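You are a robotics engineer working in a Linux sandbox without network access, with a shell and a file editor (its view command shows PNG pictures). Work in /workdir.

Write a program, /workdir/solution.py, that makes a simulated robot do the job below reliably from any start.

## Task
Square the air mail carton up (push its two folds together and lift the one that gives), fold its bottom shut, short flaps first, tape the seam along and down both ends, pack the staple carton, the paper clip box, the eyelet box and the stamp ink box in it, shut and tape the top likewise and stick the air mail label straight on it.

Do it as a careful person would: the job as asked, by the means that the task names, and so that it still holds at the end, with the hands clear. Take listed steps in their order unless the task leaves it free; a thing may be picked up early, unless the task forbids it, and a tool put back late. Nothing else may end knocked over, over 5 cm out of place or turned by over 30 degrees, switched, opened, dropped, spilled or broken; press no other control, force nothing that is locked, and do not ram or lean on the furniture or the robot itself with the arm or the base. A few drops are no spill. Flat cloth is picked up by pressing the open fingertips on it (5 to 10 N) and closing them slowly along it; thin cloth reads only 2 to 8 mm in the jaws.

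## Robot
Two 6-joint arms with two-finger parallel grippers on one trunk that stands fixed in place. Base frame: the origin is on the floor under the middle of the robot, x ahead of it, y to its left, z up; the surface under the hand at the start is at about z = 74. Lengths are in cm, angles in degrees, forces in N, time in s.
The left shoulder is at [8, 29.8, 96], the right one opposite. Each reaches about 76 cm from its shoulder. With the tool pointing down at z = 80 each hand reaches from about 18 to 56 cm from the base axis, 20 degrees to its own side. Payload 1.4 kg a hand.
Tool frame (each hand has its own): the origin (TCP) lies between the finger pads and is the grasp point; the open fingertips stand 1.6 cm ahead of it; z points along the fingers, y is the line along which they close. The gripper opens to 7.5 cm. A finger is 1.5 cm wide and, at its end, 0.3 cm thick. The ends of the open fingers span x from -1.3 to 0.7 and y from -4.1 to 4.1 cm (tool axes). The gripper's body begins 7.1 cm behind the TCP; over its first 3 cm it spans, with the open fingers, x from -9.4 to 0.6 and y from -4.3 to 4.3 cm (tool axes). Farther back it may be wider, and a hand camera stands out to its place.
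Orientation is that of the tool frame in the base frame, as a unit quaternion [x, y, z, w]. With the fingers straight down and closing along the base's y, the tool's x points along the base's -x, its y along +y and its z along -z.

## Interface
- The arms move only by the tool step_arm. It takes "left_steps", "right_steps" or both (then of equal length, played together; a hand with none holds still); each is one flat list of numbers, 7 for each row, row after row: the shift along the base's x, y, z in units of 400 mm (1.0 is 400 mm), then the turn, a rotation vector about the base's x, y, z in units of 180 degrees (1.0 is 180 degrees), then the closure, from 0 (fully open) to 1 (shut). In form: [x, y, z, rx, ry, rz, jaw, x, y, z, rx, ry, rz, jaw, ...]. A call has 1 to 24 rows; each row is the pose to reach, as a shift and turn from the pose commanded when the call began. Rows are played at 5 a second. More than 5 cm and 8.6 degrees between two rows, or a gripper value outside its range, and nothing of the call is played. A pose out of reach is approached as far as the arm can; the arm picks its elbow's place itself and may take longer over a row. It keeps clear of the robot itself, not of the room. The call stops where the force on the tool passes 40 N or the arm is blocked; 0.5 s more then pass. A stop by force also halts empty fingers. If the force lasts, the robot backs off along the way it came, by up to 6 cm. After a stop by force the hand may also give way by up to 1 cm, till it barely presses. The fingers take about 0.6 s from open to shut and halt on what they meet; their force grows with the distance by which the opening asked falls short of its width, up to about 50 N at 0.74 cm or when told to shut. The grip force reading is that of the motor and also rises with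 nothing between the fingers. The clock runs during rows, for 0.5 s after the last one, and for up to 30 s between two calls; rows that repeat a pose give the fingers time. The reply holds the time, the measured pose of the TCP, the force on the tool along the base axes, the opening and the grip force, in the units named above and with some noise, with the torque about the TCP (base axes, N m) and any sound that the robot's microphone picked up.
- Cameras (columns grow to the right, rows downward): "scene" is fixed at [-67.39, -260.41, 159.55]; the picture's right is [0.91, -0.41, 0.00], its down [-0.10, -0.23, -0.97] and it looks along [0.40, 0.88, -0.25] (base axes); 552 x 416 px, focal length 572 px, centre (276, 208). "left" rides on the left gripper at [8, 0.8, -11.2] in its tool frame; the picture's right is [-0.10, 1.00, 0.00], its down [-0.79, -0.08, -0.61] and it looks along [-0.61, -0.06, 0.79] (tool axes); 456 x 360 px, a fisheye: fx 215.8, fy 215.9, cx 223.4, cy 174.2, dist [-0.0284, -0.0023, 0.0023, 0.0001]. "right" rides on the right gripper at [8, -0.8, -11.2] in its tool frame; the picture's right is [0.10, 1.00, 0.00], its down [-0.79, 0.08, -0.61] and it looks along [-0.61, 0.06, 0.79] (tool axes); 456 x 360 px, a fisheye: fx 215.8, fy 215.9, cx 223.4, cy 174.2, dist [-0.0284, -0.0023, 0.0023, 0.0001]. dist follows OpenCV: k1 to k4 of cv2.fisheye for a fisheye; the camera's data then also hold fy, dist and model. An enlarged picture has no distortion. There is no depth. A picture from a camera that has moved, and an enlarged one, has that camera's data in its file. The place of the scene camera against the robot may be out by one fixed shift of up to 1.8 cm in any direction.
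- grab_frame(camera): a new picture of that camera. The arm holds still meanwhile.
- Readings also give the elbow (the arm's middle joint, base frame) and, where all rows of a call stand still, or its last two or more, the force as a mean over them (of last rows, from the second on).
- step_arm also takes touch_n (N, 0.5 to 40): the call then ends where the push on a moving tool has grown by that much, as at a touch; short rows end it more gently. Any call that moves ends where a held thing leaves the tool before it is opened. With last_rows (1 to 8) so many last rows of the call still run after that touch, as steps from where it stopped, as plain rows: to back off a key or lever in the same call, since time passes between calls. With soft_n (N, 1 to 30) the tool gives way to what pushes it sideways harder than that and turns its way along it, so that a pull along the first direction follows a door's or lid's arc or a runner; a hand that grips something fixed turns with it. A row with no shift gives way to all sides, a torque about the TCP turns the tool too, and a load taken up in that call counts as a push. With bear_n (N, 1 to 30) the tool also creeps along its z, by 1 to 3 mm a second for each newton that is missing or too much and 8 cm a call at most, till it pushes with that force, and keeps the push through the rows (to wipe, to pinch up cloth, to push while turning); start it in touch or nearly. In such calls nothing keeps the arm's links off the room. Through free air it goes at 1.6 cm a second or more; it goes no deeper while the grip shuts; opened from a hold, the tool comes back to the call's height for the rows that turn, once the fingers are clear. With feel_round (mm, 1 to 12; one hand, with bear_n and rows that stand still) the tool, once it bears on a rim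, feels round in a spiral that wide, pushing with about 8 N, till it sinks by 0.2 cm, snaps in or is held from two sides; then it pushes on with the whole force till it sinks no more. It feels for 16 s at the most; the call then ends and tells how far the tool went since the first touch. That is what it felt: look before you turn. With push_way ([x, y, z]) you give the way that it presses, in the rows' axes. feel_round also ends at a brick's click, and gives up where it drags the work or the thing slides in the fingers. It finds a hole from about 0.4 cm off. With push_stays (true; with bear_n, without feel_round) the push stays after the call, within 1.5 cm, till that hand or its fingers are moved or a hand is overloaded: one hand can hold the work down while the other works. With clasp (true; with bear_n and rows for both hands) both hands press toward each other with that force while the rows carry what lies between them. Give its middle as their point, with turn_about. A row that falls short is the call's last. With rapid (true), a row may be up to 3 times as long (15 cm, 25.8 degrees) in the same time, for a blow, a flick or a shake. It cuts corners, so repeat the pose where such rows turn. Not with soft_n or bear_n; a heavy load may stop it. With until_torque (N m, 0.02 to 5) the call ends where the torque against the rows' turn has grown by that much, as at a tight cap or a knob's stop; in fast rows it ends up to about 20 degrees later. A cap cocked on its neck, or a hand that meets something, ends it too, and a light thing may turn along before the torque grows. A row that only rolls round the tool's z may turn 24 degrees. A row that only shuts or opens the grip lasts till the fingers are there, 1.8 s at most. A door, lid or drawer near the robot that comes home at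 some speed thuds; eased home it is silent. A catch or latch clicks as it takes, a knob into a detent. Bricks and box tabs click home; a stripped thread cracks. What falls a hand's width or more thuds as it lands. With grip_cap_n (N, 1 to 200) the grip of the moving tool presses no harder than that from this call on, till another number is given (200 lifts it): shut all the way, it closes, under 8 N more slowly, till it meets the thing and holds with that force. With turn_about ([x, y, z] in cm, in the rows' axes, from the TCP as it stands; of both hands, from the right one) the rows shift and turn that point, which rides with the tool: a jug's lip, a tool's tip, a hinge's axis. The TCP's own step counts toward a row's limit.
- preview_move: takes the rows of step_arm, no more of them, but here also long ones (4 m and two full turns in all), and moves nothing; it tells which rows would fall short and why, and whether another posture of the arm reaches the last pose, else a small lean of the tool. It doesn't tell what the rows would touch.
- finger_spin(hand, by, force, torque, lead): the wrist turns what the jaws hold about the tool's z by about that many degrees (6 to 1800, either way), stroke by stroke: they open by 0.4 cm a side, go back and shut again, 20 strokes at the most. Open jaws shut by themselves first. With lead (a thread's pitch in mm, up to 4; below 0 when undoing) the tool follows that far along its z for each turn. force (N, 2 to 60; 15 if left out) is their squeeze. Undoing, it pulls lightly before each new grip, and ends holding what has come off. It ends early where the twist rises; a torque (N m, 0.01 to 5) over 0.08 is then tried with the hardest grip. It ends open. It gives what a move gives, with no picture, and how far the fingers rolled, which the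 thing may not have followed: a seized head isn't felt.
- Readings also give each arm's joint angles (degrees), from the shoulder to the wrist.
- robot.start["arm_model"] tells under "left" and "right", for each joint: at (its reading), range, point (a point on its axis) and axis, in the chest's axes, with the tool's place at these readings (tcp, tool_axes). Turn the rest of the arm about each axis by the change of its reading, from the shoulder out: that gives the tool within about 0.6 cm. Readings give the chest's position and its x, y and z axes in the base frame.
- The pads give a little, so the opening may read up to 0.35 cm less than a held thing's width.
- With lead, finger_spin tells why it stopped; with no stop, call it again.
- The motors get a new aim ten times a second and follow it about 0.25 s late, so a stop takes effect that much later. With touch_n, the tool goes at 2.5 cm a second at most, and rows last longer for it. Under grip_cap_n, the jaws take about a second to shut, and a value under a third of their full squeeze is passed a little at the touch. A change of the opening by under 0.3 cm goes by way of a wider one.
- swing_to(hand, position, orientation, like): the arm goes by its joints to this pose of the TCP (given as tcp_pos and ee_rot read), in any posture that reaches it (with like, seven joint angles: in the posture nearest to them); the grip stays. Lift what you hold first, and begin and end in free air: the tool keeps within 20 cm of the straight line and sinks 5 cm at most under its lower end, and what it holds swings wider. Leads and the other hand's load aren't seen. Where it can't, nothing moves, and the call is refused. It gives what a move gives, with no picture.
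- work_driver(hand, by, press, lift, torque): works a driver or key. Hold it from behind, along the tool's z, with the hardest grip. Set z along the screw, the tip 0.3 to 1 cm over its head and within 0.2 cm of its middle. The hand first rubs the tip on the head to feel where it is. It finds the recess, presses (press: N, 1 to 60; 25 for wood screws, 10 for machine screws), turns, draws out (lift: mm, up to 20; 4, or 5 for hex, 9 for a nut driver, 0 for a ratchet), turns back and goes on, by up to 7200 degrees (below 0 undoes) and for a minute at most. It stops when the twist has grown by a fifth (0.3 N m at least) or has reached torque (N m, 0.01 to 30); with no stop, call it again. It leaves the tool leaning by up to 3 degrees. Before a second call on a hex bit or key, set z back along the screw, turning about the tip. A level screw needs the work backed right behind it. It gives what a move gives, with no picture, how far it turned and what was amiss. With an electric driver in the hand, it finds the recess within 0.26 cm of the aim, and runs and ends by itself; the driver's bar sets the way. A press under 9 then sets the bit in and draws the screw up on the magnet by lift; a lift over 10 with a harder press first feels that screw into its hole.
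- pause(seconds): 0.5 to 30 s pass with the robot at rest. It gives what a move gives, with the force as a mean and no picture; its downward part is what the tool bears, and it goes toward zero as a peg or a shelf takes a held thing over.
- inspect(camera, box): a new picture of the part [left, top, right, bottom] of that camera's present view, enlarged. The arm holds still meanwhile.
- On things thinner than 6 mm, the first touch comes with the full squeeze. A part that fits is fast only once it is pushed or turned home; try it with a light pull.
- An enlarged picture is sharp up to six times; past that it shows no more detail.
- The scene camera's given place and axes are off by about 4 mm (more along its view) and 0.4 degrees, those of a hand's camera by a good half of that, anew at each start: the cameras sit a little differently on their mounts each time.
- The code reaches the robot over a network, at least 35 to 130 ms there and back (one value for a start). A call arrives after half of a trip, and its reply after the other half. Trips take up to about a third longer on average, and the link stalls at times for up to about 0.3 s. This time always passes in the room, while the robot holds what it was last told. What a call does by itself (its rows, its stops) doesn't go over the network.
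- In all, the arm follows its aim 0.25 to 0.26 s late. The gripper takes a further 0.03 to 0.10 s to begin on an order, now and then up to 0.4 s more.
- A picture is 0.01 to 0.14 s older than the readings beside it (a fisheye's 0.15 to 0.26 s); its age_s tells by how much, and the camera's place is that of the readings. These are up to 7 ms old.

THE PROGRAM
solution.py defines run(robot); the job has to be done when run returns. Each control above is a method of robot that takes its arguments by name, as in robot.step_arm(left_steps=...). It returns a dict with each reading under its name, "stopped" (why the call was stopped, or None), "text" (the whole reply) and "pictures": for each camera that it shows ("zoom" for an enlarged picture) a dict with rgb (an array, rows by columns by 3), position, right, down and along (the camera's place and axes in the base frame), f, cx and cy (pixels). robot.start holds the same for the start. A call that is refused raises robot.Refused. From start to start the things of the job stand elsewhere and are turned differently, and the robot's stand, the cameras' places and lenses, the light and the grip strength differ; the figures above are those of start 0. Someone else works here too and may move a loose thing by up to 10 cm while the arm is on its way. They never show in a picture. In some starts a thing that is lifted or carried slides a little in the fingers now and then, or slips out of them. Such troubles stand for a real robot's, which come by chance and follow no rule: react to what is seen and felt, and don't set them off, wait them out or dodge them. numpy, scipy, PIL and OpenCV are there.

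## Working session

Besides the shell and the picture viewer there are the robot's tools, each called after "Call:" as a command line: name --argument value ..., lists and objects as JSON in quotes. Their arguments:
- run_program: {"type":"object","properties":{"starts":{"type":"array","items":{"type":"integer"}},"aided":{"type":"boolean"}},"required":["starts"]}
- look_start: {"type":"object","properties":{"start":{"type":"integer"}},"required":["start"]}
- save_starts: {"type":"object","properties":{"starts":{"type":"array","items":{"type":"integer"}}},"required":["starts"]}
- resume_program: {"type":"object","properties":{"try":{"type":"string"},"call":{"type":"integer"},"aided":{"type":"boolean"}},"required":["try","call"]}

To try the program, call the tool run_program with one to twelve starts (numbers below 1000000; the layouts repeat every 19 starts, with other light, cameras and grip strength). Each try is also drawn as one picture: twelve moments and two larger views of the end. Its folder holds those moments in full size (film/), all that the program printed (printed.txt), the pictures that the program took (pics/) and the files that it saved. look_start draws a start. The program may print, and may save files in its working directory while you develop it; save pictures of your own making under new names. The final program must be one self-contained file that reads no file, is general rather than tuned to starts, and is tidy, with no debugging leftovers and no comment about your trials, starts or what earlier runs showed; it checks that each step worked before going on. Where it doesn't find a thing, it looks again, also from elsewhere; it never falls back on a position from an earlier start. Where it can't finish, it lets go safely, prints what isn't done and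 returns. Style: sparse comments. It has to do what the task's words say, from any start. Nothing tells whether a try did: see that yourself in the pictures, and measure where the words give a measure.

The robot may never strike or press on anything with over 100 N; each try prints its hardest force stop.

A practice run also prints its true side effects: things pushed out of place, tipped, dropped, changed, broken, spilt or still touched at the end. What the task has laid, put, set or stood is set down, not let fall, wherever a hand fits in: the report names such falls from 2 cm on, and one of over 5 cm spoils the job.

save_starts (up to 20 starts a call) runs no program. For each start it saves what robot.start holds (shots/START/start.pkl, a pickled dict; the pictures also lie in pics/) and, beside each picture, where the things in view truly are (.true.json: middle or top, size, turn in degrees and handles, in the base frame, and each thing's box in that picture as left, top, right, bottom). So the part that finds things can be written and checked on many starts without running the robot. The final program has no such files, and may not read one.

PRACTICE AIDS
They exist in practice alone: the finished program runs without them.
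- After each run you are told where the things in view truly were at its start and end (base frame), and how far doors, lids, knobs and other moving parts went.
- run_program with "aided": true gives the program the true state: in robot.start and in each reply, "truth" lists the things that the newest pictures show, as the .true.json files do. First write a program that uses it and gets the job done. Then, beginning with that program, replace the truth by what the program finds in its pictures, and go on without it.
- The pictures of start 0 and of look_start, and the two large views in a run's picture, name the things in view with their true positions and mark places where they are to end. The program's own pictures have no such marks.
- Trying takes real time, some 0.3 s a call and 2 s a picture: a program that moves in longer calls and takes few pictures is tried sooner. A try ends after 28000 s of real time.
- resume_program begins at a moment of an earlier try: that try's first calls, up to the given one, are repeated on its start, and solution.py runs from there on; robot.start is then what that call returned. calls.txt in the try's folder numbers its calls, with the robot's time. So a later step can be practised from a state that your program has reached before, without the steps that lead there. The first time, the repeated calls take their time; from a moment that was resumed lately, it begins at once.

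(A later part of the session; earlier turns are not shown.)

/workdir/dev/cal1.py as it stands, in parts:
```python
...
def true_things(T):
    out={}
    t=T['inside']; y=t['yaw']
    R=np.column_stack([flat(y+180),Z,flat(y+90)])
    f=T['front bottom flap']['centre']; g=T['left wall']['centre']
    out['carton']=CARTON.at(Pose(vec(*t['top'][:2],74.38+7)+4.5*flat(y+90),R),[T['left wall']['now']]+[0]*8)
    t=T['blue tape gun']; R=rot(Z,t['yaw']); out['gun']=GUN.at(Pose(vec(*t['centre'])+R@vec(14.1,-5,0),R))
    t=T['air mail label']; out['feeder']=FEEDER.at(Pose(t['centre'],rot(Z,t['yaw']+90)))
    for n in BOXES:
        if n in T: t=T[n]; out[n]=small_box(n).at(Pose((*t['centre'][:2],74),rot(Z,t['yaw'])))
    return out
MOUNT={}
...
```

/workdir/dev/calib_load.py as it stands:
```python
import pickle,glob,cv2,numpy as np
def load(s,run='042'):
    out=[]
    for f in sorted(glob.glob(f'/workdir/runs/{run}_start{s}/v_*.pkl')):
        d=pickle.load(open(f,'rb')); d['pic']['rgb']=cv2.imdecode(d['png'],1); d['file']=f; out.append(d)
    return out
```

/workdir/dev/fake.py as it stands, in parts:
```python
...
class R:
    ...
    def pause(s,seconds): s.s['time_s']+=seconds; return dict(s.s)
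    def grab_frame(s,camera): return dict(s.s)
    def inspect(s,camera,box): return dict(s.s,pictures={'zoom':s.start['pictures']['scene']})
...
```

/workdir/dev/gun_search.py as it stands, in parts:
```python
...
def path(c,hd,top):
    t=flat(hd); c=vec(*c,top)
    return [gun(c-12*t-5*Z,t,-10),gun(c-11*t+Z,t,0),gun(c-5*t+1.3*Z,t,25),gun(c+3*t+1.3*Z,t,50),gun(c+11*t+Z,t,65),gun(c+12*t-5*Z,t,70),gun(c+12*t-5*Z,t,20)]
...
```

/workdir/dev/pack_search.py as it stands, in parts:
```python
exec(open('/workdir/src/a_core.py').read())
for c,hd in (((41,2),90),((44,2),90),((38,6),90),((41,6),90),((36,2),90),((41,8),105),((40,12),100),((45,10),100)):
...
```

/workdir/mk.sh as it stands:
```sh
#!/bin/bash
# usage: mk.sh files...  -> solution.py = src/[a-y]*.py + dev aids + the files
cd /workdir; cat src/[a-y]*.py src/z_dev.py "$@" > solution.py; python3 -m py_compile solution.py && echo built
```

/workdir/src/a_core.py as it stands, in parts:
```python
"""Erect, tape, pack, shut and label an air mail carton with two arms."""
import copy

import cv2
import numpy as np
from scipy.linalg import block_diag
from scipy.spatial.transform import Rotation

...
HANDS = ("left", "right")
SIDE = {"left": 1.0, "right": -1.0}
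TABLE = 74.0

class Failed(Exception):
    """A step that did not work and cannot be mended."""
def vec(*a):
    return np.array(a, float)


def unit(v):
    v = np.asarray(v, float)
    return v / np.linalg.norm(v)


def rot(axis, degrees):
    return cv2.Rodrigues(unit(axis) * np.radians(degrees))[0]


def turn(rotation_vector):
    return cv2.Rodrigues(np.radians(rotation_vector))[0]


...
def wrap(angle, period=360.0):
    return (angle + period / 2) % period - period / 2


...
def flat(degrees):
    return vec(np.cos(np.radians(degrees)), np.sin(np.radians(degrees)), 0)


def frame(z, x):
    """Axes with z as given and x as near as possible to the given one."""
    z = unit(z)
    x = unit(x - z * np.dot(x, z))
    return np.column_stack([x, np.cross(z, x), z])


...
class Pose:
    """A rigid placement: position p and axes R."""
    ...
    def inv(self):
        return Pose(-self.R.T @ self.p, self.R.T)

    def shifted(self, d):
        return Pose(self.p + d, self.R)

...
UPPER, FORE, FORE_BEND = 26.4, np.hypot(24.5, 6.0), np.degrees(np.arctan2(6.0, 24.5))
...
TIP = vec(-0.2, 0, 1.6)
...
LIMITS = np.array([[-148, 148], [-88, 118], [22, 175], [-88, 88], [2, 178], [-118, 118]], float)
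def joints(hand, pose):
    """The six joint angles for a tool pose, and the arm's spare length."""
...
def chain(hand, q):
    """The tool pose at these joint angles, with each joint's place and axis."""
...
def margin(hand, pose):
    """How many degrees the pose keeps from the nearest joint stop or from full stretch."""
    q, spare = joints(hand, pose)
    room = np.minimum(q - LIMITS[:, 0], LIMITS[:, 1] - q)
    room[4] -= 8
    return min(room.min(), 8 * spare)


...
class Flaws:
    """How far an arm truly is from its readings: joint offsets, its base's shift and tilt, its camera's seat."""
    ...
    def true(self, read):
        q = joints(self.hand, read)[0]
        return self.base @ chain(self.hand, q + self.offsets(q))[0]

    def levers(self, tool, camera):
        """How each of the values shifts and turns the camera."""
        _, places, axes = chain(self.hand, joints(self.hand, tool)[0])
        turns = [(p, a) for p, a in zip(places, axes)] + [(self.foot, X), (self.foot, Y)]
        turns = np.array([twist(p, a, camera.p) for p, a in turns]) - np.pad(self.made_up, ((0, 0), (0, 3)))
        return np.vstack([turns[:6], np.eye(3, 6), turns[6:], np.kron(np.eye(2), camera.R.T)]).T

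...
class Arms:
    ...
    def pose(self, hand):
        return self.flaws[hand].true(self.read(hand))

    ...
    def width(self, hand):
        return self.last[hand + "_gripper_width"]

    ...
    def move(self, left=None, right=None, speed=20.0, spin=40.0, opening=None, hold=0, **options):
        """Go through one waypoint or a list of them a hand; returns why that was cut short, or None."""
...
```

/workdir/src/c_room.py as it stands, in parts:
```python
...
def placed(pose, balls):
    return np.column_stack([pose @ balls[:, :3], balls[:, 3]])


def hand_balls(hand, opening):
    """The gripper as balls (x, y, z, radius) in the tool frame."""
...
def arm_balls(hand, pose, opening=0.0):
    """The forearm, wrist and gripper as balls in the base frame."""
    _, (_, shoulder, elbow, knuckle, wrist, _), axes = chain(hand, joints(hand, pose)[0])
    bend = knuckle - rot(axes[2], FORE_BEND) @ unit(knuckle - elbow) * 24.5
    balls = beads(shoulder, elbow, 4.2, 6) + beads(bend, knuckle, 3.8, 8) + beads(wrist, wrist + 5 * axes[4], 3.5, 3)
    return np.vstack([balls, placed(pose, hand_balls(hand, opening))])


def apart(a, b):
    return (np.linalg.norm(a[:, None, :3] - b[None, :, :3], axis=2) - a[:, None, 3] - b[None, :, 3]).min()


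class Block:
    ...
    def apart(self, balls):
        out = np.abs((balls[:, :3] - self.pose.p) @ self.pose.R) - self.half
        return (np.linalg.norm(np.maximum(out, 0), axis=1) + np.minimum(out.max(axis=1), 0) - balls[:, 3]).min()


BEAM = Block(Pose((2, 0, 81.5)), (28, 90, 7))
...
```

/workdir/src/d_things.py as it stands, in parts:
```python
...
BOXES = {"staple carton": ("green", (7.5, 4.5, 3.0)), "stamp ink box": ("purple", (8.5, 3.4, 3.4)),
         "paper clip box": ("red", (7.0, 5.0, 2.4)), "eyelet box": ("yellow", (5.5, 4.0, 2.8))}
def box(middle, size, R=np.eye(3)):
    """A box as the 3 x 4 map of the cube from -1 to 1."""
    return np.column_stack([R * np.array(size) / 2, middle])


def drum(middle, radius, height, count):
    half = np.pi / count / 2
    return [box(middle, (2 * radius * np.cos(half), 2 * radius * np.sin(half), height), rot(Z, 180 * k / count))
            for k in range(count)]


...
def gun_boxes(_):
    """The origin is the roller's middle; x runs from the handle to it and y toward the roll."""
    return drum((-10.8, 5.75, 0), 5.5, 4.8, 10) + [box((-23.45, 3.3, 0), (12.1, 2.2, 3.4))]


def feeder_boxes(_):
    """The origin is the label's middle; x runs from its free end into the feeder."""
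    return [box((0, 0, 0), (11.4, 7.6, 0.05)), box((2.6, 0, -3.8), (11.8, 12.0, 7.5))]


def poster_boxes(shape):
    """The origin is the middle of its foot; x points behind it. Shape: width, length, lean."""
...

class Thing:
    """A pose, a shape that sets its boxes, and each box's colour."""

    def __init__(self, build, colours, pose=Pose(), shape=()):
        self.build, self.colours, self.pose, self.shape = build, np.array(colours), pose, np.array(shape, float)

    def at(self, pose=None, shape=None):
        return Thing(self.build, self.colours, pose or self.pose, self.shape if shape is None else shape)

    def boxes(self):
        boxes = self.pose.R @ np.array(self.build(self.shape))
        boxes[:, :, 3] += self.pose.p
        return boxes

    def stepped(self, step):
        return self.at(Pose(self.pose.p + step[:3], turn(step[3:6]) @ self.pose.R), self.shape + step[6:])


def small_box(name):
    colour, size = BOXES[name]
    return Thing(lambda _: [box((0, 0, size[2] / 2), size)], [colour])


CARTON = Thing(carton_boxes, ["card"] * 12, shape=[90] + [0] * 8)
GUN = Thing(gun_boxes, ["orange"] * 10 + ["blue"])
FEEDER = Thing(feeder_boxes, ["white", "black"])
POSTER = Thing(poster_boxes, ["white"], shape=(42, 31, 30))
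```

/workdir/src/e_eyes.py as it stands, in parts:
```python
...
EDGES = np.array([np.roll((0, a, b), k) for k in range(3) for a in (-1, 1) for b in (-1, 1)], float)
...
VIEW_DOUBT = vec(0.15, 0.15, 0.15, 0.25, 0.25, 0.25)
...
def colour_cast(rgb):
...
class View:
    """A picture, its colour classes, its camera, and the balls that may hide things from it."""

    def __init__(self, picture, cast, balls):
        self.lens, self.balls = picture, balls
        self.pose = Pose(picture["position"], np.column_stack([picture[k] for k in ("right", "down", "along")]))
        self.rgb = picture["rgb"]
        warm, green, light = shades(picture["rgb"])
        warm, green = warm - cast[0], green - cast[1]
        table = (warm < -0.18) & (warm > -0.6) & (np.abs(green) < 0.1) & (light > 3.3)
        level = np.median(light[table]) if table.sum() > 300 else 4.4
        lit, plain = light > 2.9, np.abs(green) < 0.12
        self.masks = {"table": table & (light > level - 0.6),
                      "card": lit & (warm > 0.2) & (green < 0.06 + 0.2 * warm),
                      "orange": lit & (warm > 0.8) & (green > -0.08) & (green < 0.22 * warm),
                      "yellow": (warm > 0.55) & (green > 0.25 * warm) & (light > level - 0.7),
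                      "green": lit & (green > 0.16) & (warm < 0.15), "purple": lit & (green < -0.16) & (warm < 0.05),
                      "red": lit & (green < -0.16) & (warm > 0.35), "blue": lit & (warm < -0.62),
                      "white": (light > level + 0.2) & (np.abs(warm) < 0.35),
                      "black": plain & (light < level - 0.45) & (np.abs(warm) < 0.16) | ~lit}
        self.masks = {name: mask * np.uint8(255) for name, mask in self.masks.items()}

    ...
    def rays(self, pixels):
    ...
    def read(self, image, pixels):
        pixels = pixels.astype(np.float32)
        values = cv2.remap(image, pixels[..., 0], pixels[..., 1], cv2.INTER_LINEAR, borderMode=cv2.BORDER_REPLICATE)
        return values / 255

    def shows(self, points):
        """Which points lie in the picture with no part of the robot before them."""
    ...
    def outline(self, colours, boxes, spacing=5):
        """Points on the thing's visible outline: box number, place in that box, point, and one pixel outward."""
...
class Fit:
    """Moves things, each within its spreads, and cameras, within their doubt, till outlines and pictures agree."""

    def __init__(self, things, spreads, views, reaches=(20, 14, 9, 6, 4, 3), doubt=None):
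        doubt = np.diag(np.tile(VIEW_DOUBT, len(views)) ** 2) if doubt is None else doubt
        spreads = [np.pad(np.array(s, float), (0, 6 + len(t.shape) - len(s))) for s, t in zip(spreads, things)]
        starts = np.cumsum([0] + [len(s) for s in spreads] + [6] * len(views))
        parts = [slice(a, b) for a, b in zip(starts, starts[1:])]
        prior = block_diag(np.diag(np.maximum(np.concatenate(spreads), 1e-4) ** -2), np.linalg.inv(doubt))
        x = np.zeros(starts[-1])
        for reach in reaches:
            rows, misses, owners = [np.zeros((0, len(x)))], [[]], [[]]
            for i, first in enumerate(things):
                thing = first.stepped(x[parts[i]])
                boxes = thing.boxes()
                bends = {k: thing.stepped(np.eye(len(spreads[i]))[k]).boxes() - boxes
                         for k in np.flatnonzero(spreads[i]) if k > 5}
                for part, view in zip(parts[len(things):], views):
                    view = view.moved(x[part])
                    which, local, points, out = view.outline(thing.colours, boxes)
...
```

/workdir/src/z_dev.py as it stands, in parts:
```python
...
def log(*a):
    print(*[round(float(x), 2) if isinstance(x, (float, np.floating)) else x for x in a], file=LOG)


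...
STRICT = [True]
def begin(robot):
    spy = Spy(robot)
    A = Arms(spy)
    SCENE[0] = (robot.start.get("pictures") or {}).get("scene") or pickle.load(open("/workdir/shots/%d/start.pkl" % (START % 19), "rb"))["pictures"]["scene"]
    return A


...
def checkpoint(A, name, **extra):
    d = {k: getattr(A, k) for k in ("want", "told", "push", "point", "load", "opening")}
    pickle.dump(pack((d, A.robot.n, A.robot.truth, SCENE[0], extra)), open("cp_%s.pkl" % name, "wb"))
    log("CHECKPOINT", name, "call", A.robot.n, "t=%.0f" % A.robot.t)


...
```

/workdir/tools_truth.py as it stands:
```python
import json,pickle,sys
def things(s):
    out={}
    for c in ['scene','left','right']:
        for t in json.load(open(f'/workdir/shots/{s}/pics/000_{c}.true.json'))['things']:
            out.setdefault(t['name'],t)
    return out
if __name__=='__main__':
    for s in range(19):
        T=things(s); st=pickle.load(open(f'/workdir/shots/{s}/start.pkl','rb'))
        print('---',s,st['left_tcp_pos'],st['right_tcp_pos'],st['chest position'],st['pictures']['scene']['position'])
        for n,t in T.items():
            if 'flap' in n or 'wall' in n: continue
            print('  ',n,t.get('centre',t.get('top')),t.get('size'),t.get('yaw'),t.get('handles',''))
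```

View /workdir/pics/m.png

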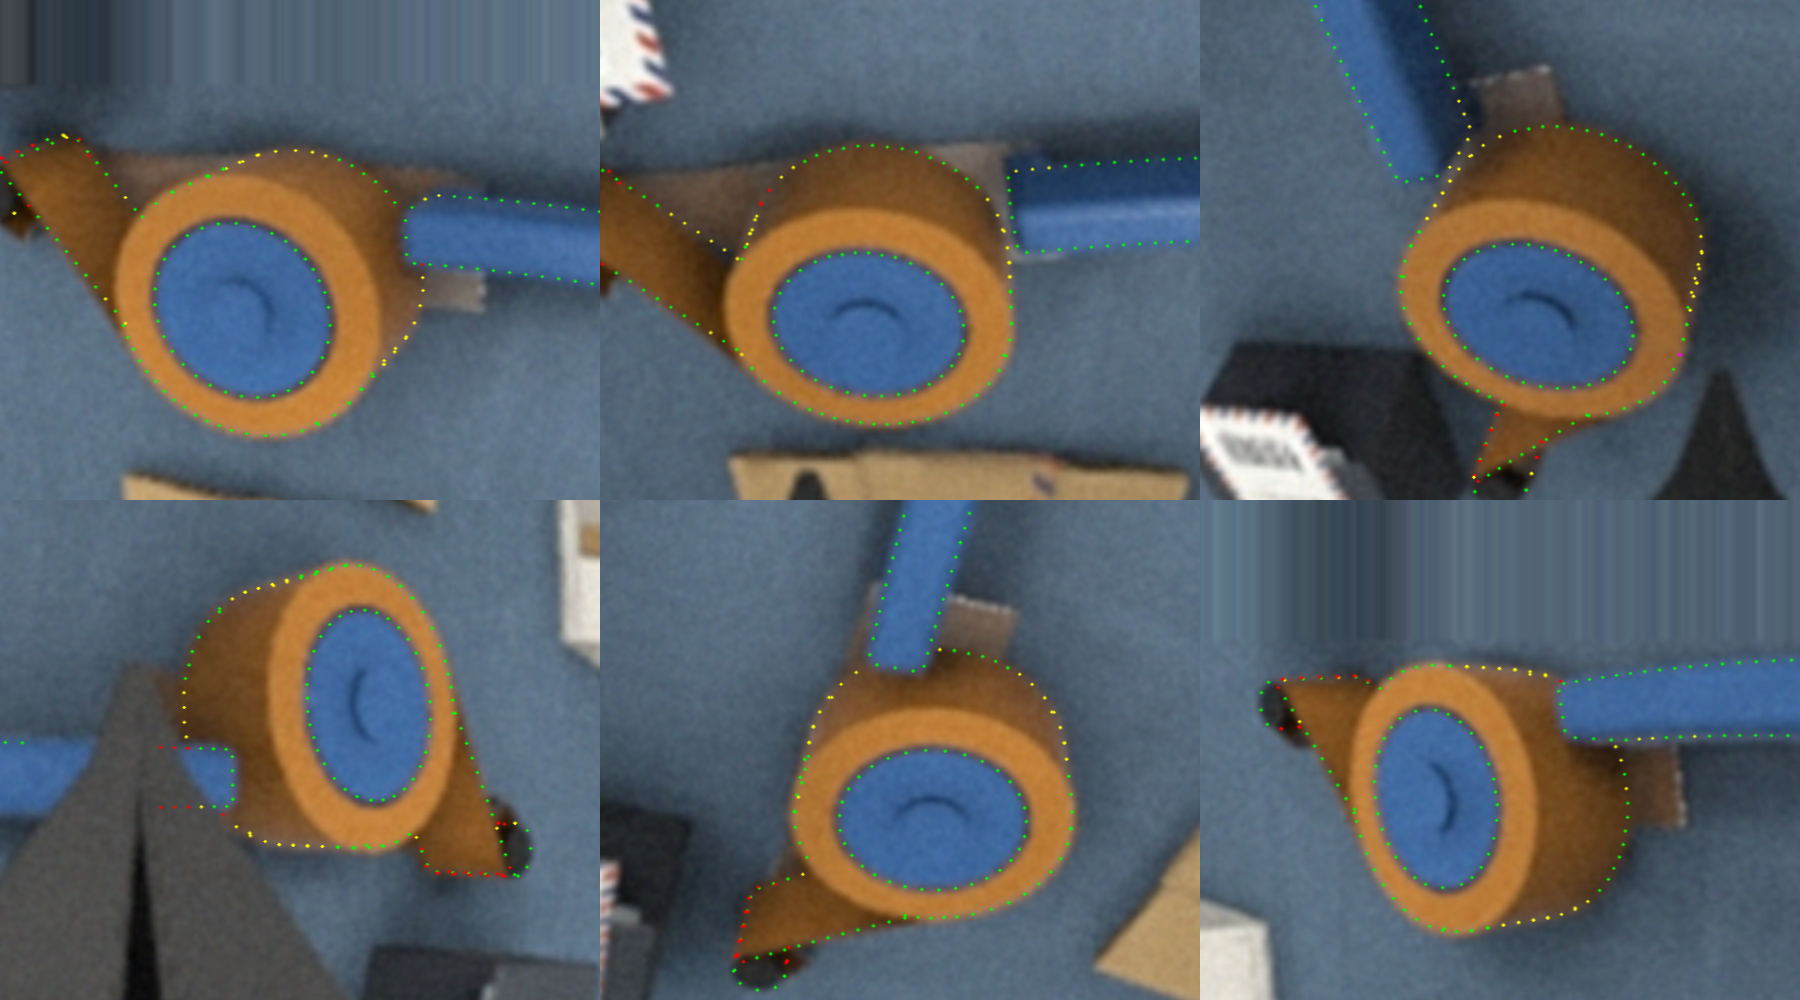

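```bash
cd /workdir && python3 - <<'E'
s=open('src/d_things.py').read()
s=s.replace('''    return drum((-10.8, 5.75, 0), 5.5, 4.8, 10) + [box((-23.45, 3.3, 0), (12.1, 2.2, 3.4))]''','''    return (drum((-10.65, 5.95, 0), 5.33, 4.8, 10) + [box((-4.15, 4.6, 0), (13.6, 0.1, 4.8), rot(Z, -57))]
            + drum((-10.65, 5.95, 2.42), 3.62, 0.1, 8) + [box((-23.0, 3.15, -0.25), (12.95, 1.9, 2.7))])''')
s=s.replace('["orange"] * 10 + ["blue"]','["orange"] * 11 + ["blue"] * 9')
s=s.replace('''def feeder_boxes(_):
    """The origin is the label's middle; x runs from its free end into the feeder."""
    return [box((0, 0, 0), (11.4, 7.6, 0.05)), box((2.6, 0, -3.8), (11.8, 12.0, 7.5))]


''','').replace('FEEDER = Thing(feeder_boxes, ["white", "black"])','LABEL = Thing(lambda _: [box((0, 0, 0), (11.4, 7.5, 0.05))], ["white"])')
open('src/d_things.py','w').write(s)
s=open('dev/cal1.py').read().replace('vec(14.1,-5,0)','vec(14.25,-5.3,0)').replace("out['feeder']=FEEDER","out['label']=LABEL"); open('dev/cal1.py','w').write(s)
E
cd dev && cat > cal7.py <<'E'
from cal1 import *
ims=[]
D=load(4); st=pickle.load(open('/workdir/shots/4/start.pkl','rb'))
for h,pic,w in (('left',D[4]['pic'],0),('right',D[5]['pic'],0),('left',st['pictures']['left'],7.5),('right',st['pictures']['right'],7.5)):
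    v=View(pic,(0,0),np.zeros((0,4))); tool=v.pose@MOUNT[h].inv(); B=hand_balls(h,w); B=B[B[:,0]<2]+(0,0,0,.35); v.balls=placed(tool,B)
    uv=np.stack(np.meshgrid(np.arange(456),np.arange(360)),-1).reshape(-1,2); m=np.concatenate([v.shows(v.pose.p+50*v.rays(u)) for u in np.array_split(uv,20)]).reshape(360,456)
    im=(255*(pic['rgb'][:,:,::-1]/255.)**.6).astype(np.uint8); im[~m,2]=200; ims.append(cv2.resize(im,None,fx=1.5,fy=1.5))
cv2.imwrite('/workdir/pics/m.png',np.vstack([np.hstack(ims[:2]),np.hstack(ims[2:])]))
E
python3 cal7.py; echo ok
```

```text
ok
```

View /workdir/pics/m.png

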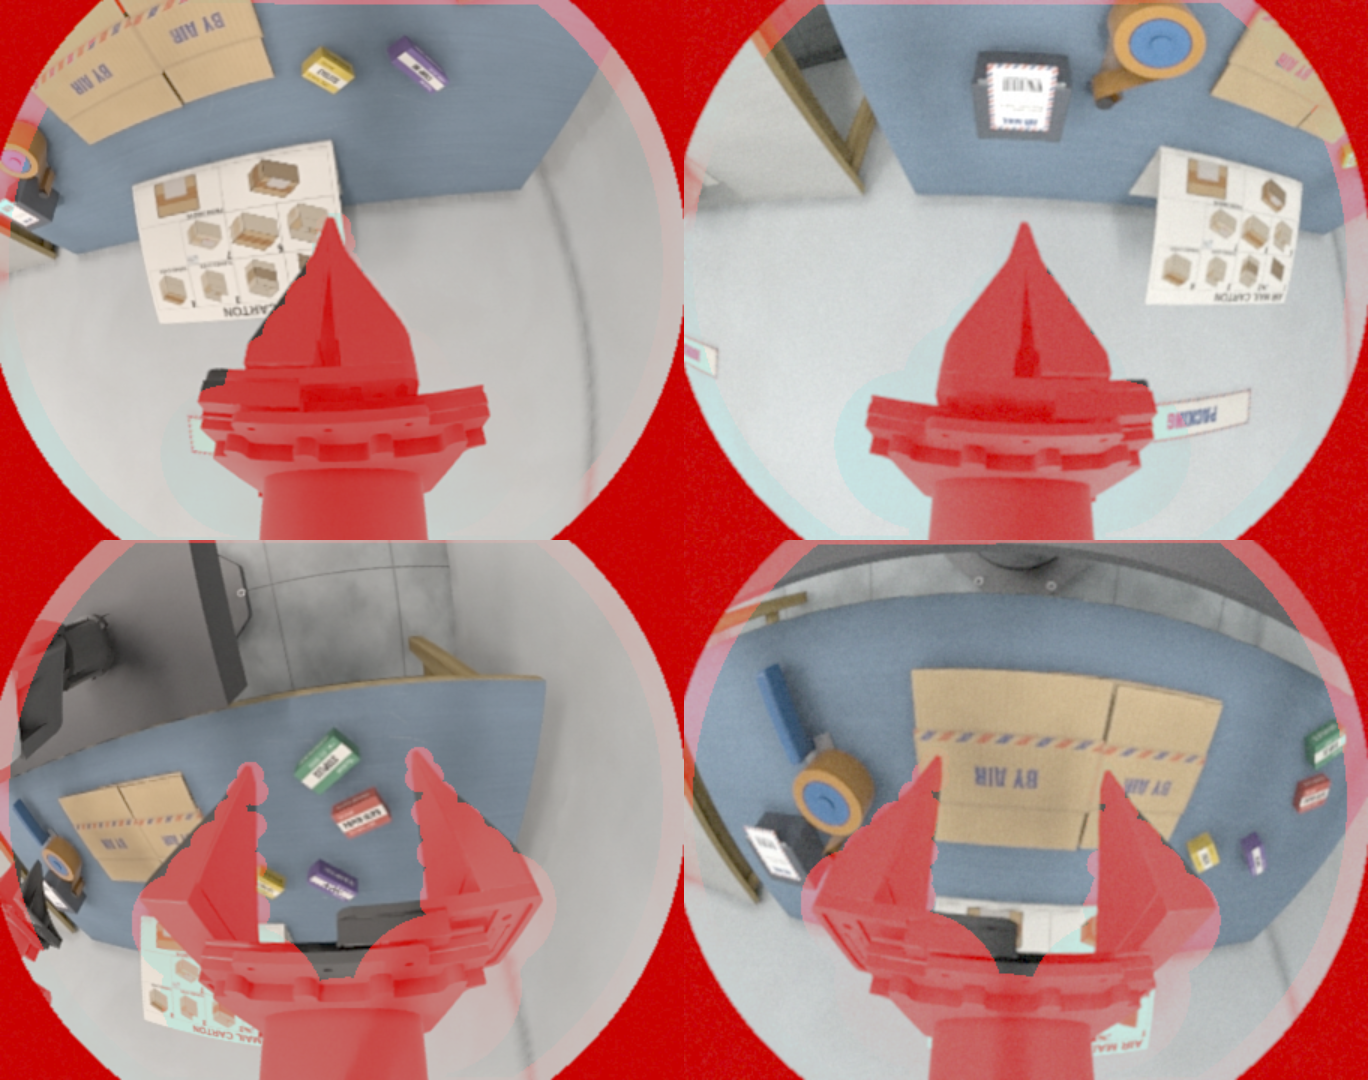

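```bash
cd /workdir/dev && sed -i 's/+(0,0,0,.35)/+(0,0,0,.6)/' cal1.py && cat > survey_design.py <<'E'
from cal1 import *
sys.path.insert(0,'/workdir')
from tools_truth import things as TT
def truth(s):
    T={n.replace('air mail carton ',''):t for n,t in TT(s).items()}; return T
lay=[]
for s in range(19):
    try: lay.append(true_things(truth(s)))
    except KeyError as e: print(s,'lacks',e)
lay=lay[::3]
pic=pickle.load(open('/workdir/shots/4/start.pkl','rb'))['pictures']['left']; V0=View(pic,(0,0),np.zeros((0,4)))
def facing(h,hd,pitch,swing,roll): return rot(Z,hd)@rot(Y,pitch)@rot(Z,-SIDE[h]*swing)@frame(X,-Z)@rot(Z,SIDE[h]*roll)
def P_(h,k): return Pose((k[0],SIDE[h]*k[1],k[2]),facing(h,SIDE[h]*k[3],*k[4:]))
def safe(h,P):
    B=arm_balls(h,P,0)
    return margin(h,P)>=14 and (B[:,2]-B[:,3]).min()>85 and BEAM.apart(B[6:])>4 and ((B[:,0]+B[:,3])-.55*(B[:,2]-74)).max()<41 and (SIDE[h]*B[:,1]+B[:,3]).max()<58 and (SIDE[h]*B[:,1]-B[:,3]).min()>2.5
F={h:Flaws(h) for h in HANDS}; S=Flaws.SPREAD
def info(h,P,T):
    v=copy.copy(V0); v.pose=P@MOUNT[h]; B=hand_balls(h,0); v.balls=placed(P,B[B[:,0]<2]+(0,0,0,.6)); H=np.eye(6)*1e-6
    for t in T.values():
        w,l,p,o=v.outline(t.colours,t.boxes())
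        if len(w)<4: continue
        n=o/(o**2).sum(1)[:,None]; J=np.hstack([n,np.radians(np.cross(p-v.pose.p,n))]); H+=J.T@J*(.25 if t.colours[0]=='card' else .08)
    L=F[h].levers(P,v.pose); return L.T@np.linalg.inv(np.linalg.inv(H)+np.diag(VIEW_DOUBT**2)*.4)@L
work=[(38,25,76,0,90,0,0),(45,-10,76,0,90,0,0),(40,17,75,0,90,40,0),(42,11,86,0,30,52,-90),(42,11,86,0,120,52,-90),(42,11,90,0,80,40,90),(50,35,82,-30,20,0,90),(42,5,85,60,20,0,90),(42,5,92,0,70,55,0),(28,25,76,0,90,0,0)]
def cost(h,I):
    C=np.linalg.inv(I); c=0
    for k in work:
        P=P_(h,k); L=F[h].levers(P,Pose(P@TIP,P.R))[:3,:11]; c+=np.trace(L@C[:11,:11]@L.T)
    return np.sqrt(c/len(work))
rng=np.random.default_rng(0); cand=[]
while len(cand)<160:
    k=tuple(int(x) for x in (rng.uniform(24,44),rng.uniform(8,42),rng.uniform(87,106),rng.uniform(-50,20),rng.uniform(15,115),rng.uniform(-20,55),rng.choice((-90,0,90))+rng.uniform(-25,25)))
    if not all(safe(h,P_(h,k)) for h in HANDS): continue
    P=P_('left',k); d=(P@MOUNT['left']).inv()@vec(42,5,74)
    if np.degrees(np.arccos(d[2]/np.linalg.norm(d)))<45 and d[1]<.1*d[2]: cand.append(k)
fixed=[(28,36,102,0,82,0,0),(38,34,107,0,60,0,0),(31,20,104,-52,68,0,0)]
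print([[safe(h,P_(h,k)) for h in HANDS] for k in fixed],[round(margin('left',P_('left',k))) for k in fixed])
I={k:[[info(h,P_(h,k),T) for h in HANDS] for T in lay] for k in cand+fixed}
cur=np.diag(S**-2)+sum(np.array(I[k]) for k in fixed)
ev=lambda A:np.mean([cost(h,A[i][j]) for i in range(0,len(lay),2) for j,h in enumerate(HANDS)])
print('none',cost('left',np.diag(S**-2)),'fixed',ev(cur))
for _ in range(5):
    k=min(cand,key=lambda k:ev(cur+np.array(I[k]))); cur=cur+np.array(I[k]); print(k,ev(cur),joints('left',P_('left',k))[0].round())
E
time python3 survey_design.py
```

```text
3 lacks 'blue tape gun'
4 lacks 'blue tape gun'
6 lacks 'blue tape gun'
7 lacks 'blue tape gun'
9 lacks 'blue tape gun'
13 lacks 'blue tape gun'
17 lacks 'front bottom flap'
18 lacks 'blue tape gun'
[[np.False_, np.False_], [np.True_, np.True_], [np.True_, np.True_]] [10, 24, 17]
none 1.1437888573988961 fixed 0.5141629888665136
(40, 14, 90, 16, 35, 12, 81) 0.35492775243352304 [-44.   7. 138. -11. 126.  43.]
(36, 18, 87, -23, 101, 19, -103) 0.2848541718350867 [ -6.  29. 100.  67.  75. -86.]
(37, 33, 90, -1, 50, 48, 12) 0.23442598741768694 [ 29.  15. 118.  47.  31.  60.]
(34, 15, 98, -5, 26, 41, -96) 0.2050004919564056 [ -0. -17. 160. -25.  45. -93.]
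(41, 16, 89, -3, 86, -7, 110) 0.1830280696100715 [-32.  26.  95.  59.  98.  81.]
real	0m22.961s
user	0m23.066s
sys	0m0.040s
```

```bash
cd /workdir && git init -q 2>/dev/null; cat > .gitignore <<'E'
runs
shots
pics
start0
__pycache__
*.pkl
E
rm src/c_room.py; mv src/d_things.py src/b_things.py; mv src/e_eyes.py src/d_eyes.py
cat > src/c_room.py <<'E'


# ---------------------------------------------------------------- keeping clear of things

def beads(a, b, radius, count):
    return np.column_stack([np.linspace(a, b, count), np.full(count, radius)])


def placed(pose, balls):
    return np.column_stack([pose @ balls[:, :3], balls[:, 3]])


@functools.cache
def hand_balls(hand, opening):
    """The gripper as balls (x, y, z, radius) in the tool frame; the first five are its camera."""
    balls = [[(8.5, 0.8 * SIDE[hand], -11.9, 1.9)], beads((0, 0, -11.9), (6, 0.8 * SIDE[hand], -11.9), 0.8, 4),
             beads((-4.4, 0, -10), (-4.4, 0, -17), 3.1, 3)]
    for side in (-1, 0, 1):
        balls.append(beads((-7.8, 2.7 * side, -8.3), (-0.9, 2.7 * side, -8.3), 2.0, 3))
    for side in (-1, 1):
        for z, flare, thick, count in ((1.3, -0.9, 0.3, 2), (0, -1.9, 0.5, 2), (-1.5, -3.1, 0.7, 3), (-3, -4.9, 1.4, 4),
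                                       (-4.4, -7.5, 2.1, 4), (-6, -9.3, 3.2, 4)):
            y, r = side * (opening + thick) / 2, max(thick / 2, 0.3)
            balls.append(beads((0.65 - r, y, z), (flare + r, y, z), r, count))
    return np.vstack(balls)


def arm_balls(hand, pose, opening=0.0):
    """The upper arm (six balls), forearm, wrist and gripper as balls in the base frame."""
    _, (_, shoulder, elbow, knuckle, wrist, _), axes = chain(hand, joints(hand, pose)[0])
    bend = knuckle - rot(axes[2], FORE_BEND) @ unit(knuckle - elbow) * 24.5
    return np.vstack([beads(shoulder, elbow, 4.2, 6), beads(bend, knuckle, 3.8, 8),
                      beads(wrist, wrist + 5 * axes[4], 3.5, 3), placed(pose, hand_balls(hand, round(opening, 1)))])


def apart(a, b):
    return (cdist(a[:, :3], b[:, :3]) - a[:, None, 3] - b[:, 3]).min()


def clear_of(balls, boxes):
    half = np.linalg.norm(boxes[:, :, :3], axis=1)
    out = np.abs((balls[:, :3] - boxes[:, None, :, 3]) @ (boxes[:, :, :3] / half[:, None])) - half[:, None]
    return (np.linalg.norm(np.maximum(out, 0), axis=2) + np.minimum(out.max(axis=2), 0) - balls[:, 3]).min()


def by_joints(hand, poses, count):
    """So many poses, evenly spread along the joints' straight way through the given ones."""
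    q = np.array([joints(hand, pose)[0] for pose in poses])
    along = np.cumsum([0, *np.abs(np.diff(q, axis=0) * (1, 1, 1, 0.7, 0.6, 0.4)).max(axis=1) + 1e-6])
    marks = np.linspace(0, along[-1], count + 1)[1:]
    return [chain(hand, row)[0] for row in np.column_stack([np.interp(marks, along, column) for column in q.T])]


def facing(hand, yaw, pitch, swing=0.0, roll=0.0):
    """Tool axes: pitched down from the yaw, swung toward the other hand, and rolled."""
    return rot(Z, yaw) @ rot(Y, pitch) @ rot(Z, -SIDE[hand] * swing) @ frame(X, -Z) @ rot(Z, SIDE[hand] * roll)


def stance(hand, x, y, z, yaw, pitch, swing=0.0, roll=0.0):
    """A pose given for the left hand, mirrored for the right."""
    return Pose((x, SIDE[hand] * y, z), facing(hand, SIDE[hand] * yaw, pitch, swing, roll))


HOME = {h: stance(h, 30, 36, 101, 0, 78) for h in HANDS}
FIXTURES = np.array([box((2, 0, 81.5), (28, 90, 7)), box((-4, 0, 110), (14, 14, 50))])
NOTHING = np.zeros((0, 4))


class Room:
    """What stands about, and how the hands get past it."""

    def __init__(self, arms):
        self.arms, self.things = arms, {}
        self.held = {h: NOTHING for h in HANDS}
        self.fixed = [box((56, 0, 95), (2, 200, 60), rot(Y, 28)), box((50, 0, 78), (64, 200, 8))]

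    def obstacles(self, but=()):
        boxes = [thing.boxes() for name, thing in self.things.items() if name not in but]
        return np.concatenate([FIXTURES, self.fixed] + boxes)

    def balls(self, hand, pose, opening=None):
        opening = self.arms.opening[hand] if opening is None else opening
        return np.vstack([arm_balls(hand, pose, opening), placed(pose, self.held[hand])])

    def gap(self, hand, pose, obstacles, opening=None):
        return clear_of(self.balls(hand, pose, opening)[6:], obstacles)

    def ways(self, hand, goal, opening):
        """Ways to the goal that keep clear of the room, the simplest first."""
        start, obstacles = self.arms.want[hand], self.obstacles()
        ends = [(pose, self.gap(hand, pose, obstacles, opening) - 0.3, margin(hand, pose)) for pose in (start, goal)]
        least = min(8, ends[0][2] - 1, ends[1][2] - 1)

        def free(pose):
            wanted = min(3.0, *(gap + 0.25 * pose.gap(end)[0] for end, gap, _ in ends))
            return margin(hand, pose) > least and self.gap(hand, pose, obstacles, opening) > wanted

        def offs(pose):
            near = [pose.shifted(by) for by in (7 * Z, 13 * Z, -7 * pose.R[:, 2], 8 * SIDE[hand] * Y + 5 * Z)]
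            return [[]] + [[off] for off in near if all(free(p) for p in by_joints(hand, [pose, off], 3))]

        pairs = [(a, b) for a in offs(start) for b in offs(goal)]
        vias = sorted((a + middle + b for a, b in pairs for middle in ([], [HOME[hand]])), key=len)
        dice = np.random.default_rng(0)
        between = (joints(hand, start)[0] + joints(hand, goal)[0]) / 2
        for k in range(len(vias) + 150):
            if k >= len(vias):
                a, b = pairs[dice.integers(len(pairs))]
                q = np.clip(between + dice.normal((0, -15, 0, -10, 0, 0), (25, 15, 20, 25, 25, 30)), *LIMITS.T)
                vias.append(a + [chain(hand, q)[0]] + b)
            if all(free(pose) for pose in vias[k]):
                way = by_joints(hand, [start] + vias[k] + [goal], 20)
                if all(free(way[i]) for i in np.argsort(np.arange(20) * 7 % 20)):
                    yield way

    def travel(self, left=None, right=None, opening=None, **options):
        """Takes the hands to these poses through free air."""
        arms = self.arms
        goals = {h: goal for h, goal in zip(HANDS, (left, right)) if goal is not None}
        asked = opening if isinstance(opening, dict) else {h: opening for h in goals}
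        wide = {h: max(arms.opening[h], asked.get(h) or 0) for h in HANDS}
        finders = {h: self.ways(h, goals[h], wide[h]) if h in goals else iter([[arms.want[h]]]) for h in HANDS}
        first = {h: self.balls(h, arms.want[h], wide[h]) for h in HANDS}
        last = {h: self.balls(h, goals.get(h, arms.want[h]), wide[h]) for h in HANDS}
        wanted = min(2.5, apart(*first.values()) - 0.3, apart(*last.values()) - 0.3)
        found = {h: [] for h in HANDS}
        for _ in range(12):
            for h in HANDS:
                found[h] += [(way, [self.balls(h, p, wide[h]) for p in way]) for way in itertools.islice(finders[h], 1)]
            for (way_l, balls_l), (way_r, balls_r) in itertools.product(found["left"], found["right"]):
                ways = {"left": way_l, "right": way_r}
                for order, pairs in (([HANDS], zip(balls_l, balls_r) if len(goals) > 1 else None),
                                     ([["left"], ["right"]], [(b, first["right"]) for b in balls_l] + [(last["left"], b) for b in balls_r]),
                                     ([["right"], ["left"]], [(first["left"], b) for b in balls_r] + [(b, last["right"]) for b in balls_l])):
                    if pairs is not None and all(apart(a, b) > wanted for a, b in pairs):
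                        for hands in order:
                            paths = {h: ways[h] for h in hands if h in goals}
                            why = paths and arms.move(**paths, opening=asked, **options)
                            if why:
                                return why
                        return None
        raise Failed("no free way for the hands")
E
python3 - <<'E'
s=open('/workdir/src/a_core.py').read()
s=s.replace('import copy\n','import copy\nimport functools\nimport itertools\n').replace('from scipy.spatial.transform','from scipy.spatial.distance import cdist\nfrom scipy.spatial.transform')
open('/workdir/src/a_core.py','w').write(s)
s=open('/workdir/src/d_eyes.py').read()
s=s.replace('reaches=(20, 14, 9, 6, 4, 3), doubt=None):','reaches=(20, 14, 9, 6, 4, 3), doubt=None, twists=0):').replace('''        x = np.zeros(starts[-1])
''','''        x = np.zeros(starts[-1])
        x[starts[len(things)]:] = twists
''')
s+='''

def probed(views, spots, R, probes):
    """For each spot, how well the probes (points, colours) of a thing that stands there meet their colours."""
    score = np.zeros(len(spots))
    for view in views:
        rows, columns = view.rgb.shape[:2]
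        for points, colours in probes:
            pixels = view.pixels(spots[:, None] + np.array(points, float) @ R.T)
            inside = np.all((pixels > 0) & (pixels < (columns - 1, rows - 1)), axis=2)
            met = np.max([view.read(view.masks[colour], pixels) for colour in colours], axis=0)
            score += (inside * (met - 0.6 * (1 - met) * (1 - view.read(view.masks["black"], pixels)))).sum(axis=1)
    return score


def find(thing, spread, views, radius, yaws, step=1.5, tries=3, doubt=None):
    """The best fit of the thing within the radius of its pose, turned by one of the yaws."""
    marks = np.arange(-(radius // step), radius // step + 1) * step
    spots = thing.pose.p + [(x, y, 0) for x in marks for y in marks if np.hypot(x, y) <= radius]
    spots = spots[(spots[:, 0] > 10) & (spots[:, 0] < 95)]
    turns = [rot(Z, yaw) @ thing.pose.R for yaw in yaws]
    probes = thing.probes or [(np.concatenate([b[:, 3] + 0.7 * EDGES[::3] @ b[:, :3].T for b in thing.build(thing.shape)]),
                               thing.colours[:1])]
    if len(spots) > 400:
        rough = [(points[::3], colours) for points, colours in probes]
        spots = spots[np.argsort(-np.max([probed(views[:4], spots, R, rough) for R in turns[::2]], axis=0))[:300]]
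    scores = np.array([probed(views, spots, R, probes) for R in turns])
    fits = []
    for _ in range(tries):
        k, i = np.unravel_index(np.argmax(scores), scores.shape)
        fits.append(Fit([thing.at(Pose(spots[i], turns[k]))], [spread], views, doubt=doubt))
        scores[np.ix_(np.abs(wrap(np.array(yaws) - yaws[k])) < 25, np.linalg.norm(spots - spots[i], axis=1) < 4)] = -1e9
        if fits[-1].share > 0.85:
            break
    return max(fits, key=lambda fit: fit.count * fit.share)


class Eyes:
    """Takes pictures and sets their cameras where they truly are."""

    def __init__(self, arms):
        self.arms, pictures = arms, arms.robot.start["pictures"]
        self.casts = {camera: colour_cast(picture["rgb"]) for camera, picture in pictures.items()}
        self.mounts = {h: arms.read(h).inv() @ View(pictures[h], self.casts[h]).pose for h in HANDS}

    def view(self, hand):
        picture = self.arms.robot.grab_frame(camera=hand)["pictures"][hand]
        view = View(picture, self.casts[hand])
        view.hand, view.tool = hand, view.pose @ self.mounts[hand].inv()
        view.others = arm_balls(OTHER[hand], self.arms.pose(OTHER[hand]), self.arms.width(OTHER[hand])) + (0, 0, 0, 1)
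        view.fingers = hand_balls(hand, round(self.arms.width(hand), 1))[5:] + (0, 0, 0, 0.6)
        return self.righted(view)

    def righted(self, view):
        flaws, view = self.arms.flaws[view.hand], copy.copy(view)
        tool = flaws.true(view.tool)
        view.pose = tool @ self.mounts[view.hand] @ flaws.seat
        view.balls = np.vstack([placed(tool, view.fingers), view.others])
        return view

    def calibrate(self, things, spreads, views, reaches):
        """Fits the things together with both arms' flaws."""
        arms = self.arms
        known = np.concatenate([arms.flaws[h].values for h in HANDS])
        arms.flaws = {h: Flaws(h) for h in HANDS}
        views = [self.righted(view) for view in views]
        levers = np.vstack([np.kron([view.hand == h for h in HANDS], arms.flaws[view.hand].levers(view.tool, view.pose))
                            for view in views])
        variances = np.tile(Flaws.SPREAD, 2) ** 2
        doubt = levers * variances @ levers.T + 0.4 * np.diag(np.tile(VIEW_DOUBT, len(views)) ** 2)
        fit = Fit(things, spreads, views, reaches, doubt, levers @ known)
        values = variances * (levers.T @ np.linalg.solve(doubt, fit.twists))
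        arms.flaws = {h: Flaws(h, part) for h, part in zip(HANDS, np.split(values, 2))}
        arms.want = {h: arms.pose(h) for h in HANDS}
        return fit
'''
s=s.replace('def __init__(self, picture, cast, balls):','def __init__(self, picture, cast, balls=NOTHING):')
open('/workdir/src/d_eyes.py','w').write(s)
s=open('/workdir/src/a_core.py').read().replace('TABLE = 74.0','OTHER = {"left": "right", "right": "left"}\nTABLE = 74.0'); open('/workdir/src/a_core.py','w').write(s)
s=open('/workdir/src/b_things.py').read()
a=s.index('class Thing')
s=s[:a]+'''class Thing:
    """A pose, a shape that sets its boxes, each box's colour, and points whose colours tell it from other things."""

    def __init__(self, build, colours, shape=(), probes=()):
        self.build, self.colours, self.probes = build, np.array(colours), probes
        self.pose, self.shape = Pose(), np.array(shape, float)

    def at(self, pose=None, shape=None):
        thing = copy.copy(self)
        thing.pose, thing.shape = pose or self.pose, np.array(self.shape if shape is None else shape, float)
        return thing

    def boxes(self):
        boxes = self.pose.R @ np.array(self.build(self.shape))
        boxes[:, :, 3] += self.pose.p
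        return boxes

    def stepped(self, step):
        return self.at(Pose(self.pose.p + step[:3], turn(step[3:6]) @ self.pose.R), self.shape + step[6:])


def lattice(xs, ys, zs):
    return np.array(list(itertools.product(xs, ys, zs)), float)


def small_box(name):
    colour, size = BOXES[name]
    return Thing(lambda _: [box((0, 0, size[2] / 2), size)], [colour],
                 probes=[(lattice((-0.4, 0, 0.4), (-0.36, 0.36), (0.3, 0.8)) * size, [colour])])


CARTON = Thing(carton_boxes, ["card"] * 12, [90] + [0] * 8)
GUN = Thing(gun_boxes, ["orange"] * 11 + ["blue"] * 9, probes=[
    ([vec(-10.65, 5.95, 2.4) + 4.4 * flat(a) for a in range(0, 360, 60)], ["orange"]),
    ([(-10.65, 5.95, 2.4)] + [(x, 3.15, 0) for x in (-28, -26, -24, -21, -19)], ["blue"])])
LABEL = Thing(lambda _: [box((0, 0, 0), (11.4, 7.5, 0.05))], ["white"], probes=[
    (lattice((-4.2, 0, 4.2), (-2.6, 0, 2.6), (0,)), ["white"]),
    (lattice((-1, 3, 7), (-5, 5), (0,)), ["black", "table"]), (lattice((-9, -13), (-5, 5), (-7.5,)), ["black", "table"])])
FEEDER = Thing(lambda _: [box((2.6, 0, -3.6), (11.8, 12.0, 7.8))], ["black"])
POSTER = Thing(poster_boxes, ["white"], (42, 31, 30), probes=[
    (lattice((0,), (-19, -10, 0, 10, 19), (1.5, 8, 15)) @ rot(Y, 30).T, ["white", "card"]),
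    (lattice((0,), (-12, -4, 4, 12), (6, 16, 24)) @ rot(Y, 30).T, ["card"]),
    (np.vstack([lattice((-2.5,), (-18, -6, 6, 18), (0,)), lattice((0,), (-24, 24), (0,))]), ["table"])])
'''
open('/workdir/src/b_things.py','w').write(s)
E
cat > dev/e22.py <<'E'
SURVEY = ((28, 36, 102, 0, 80), (38, 34, 107, 0, 60), (31, 20, 104, -52, 68), (37, 33, 90, -1, 50, 48, 12),
          (41, 16, 89, -3, 86, -7, 105), (40, 14, 90, 16, 35, 12, 81), (36, 18, 87, -23, 101, 19, -103),
          (34, 15, 98, -5, 26, 41, -96))

def run(robot):
    A = begin(robot); STRICT[0] = False; room = Room(A); eyes = Eyes(A); out = []; track = []
    for k in SURVEY + (SURVEY[0],):
        before = {h: joints(h, A.read(h))[0] for h in HANDS}
        room.travel(**{h: stance(h, *k) for h in HANDS}, opening=0, hold=1)
        for h in HANDS:
            track.append((h, before[h], joints(h, A.told[h])[0], joints(h, A.read(h))[0]))
            if len(out) < 16:
                v = eyes.view(h); pic = dict(v.lens); pic["rgb"] = cv2.imencode(".png", pic["rgb"])[1]
                out.append(dict(hand=h, pic=pic, others=v.others, fingers=v.fingers))
    A.robot.grab_frame(camera="scene")
    st = {k: v for k, v in robot.start.items() if k not in ("truth",)}
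    pickle.dump(dict(views=out, track=track, truth=A.robot.truth, start=st), open("survey.pkl", "wb"))
    log("t", A.robot.t, time.process_time())
E
sed -i 's/for k in ("want", "told", "push", "point", "load", "opening")/for k in ("want", "told", "push", "point", "load", "opening", "trim")/' src/z_dev.py
./mk.sh dev/e22.py && sed -i 's/def grab_frame(s,camera): return dict(s.s)/def grab_frame(s,camera): return dict(s.s)/' dev/fake.py && for s in 0 4 11; do python3 dev/fake.py $s 300; done
```

```text
built
t 34.6 1.58

t 37.4 1.58

t 35.8 1.56
```

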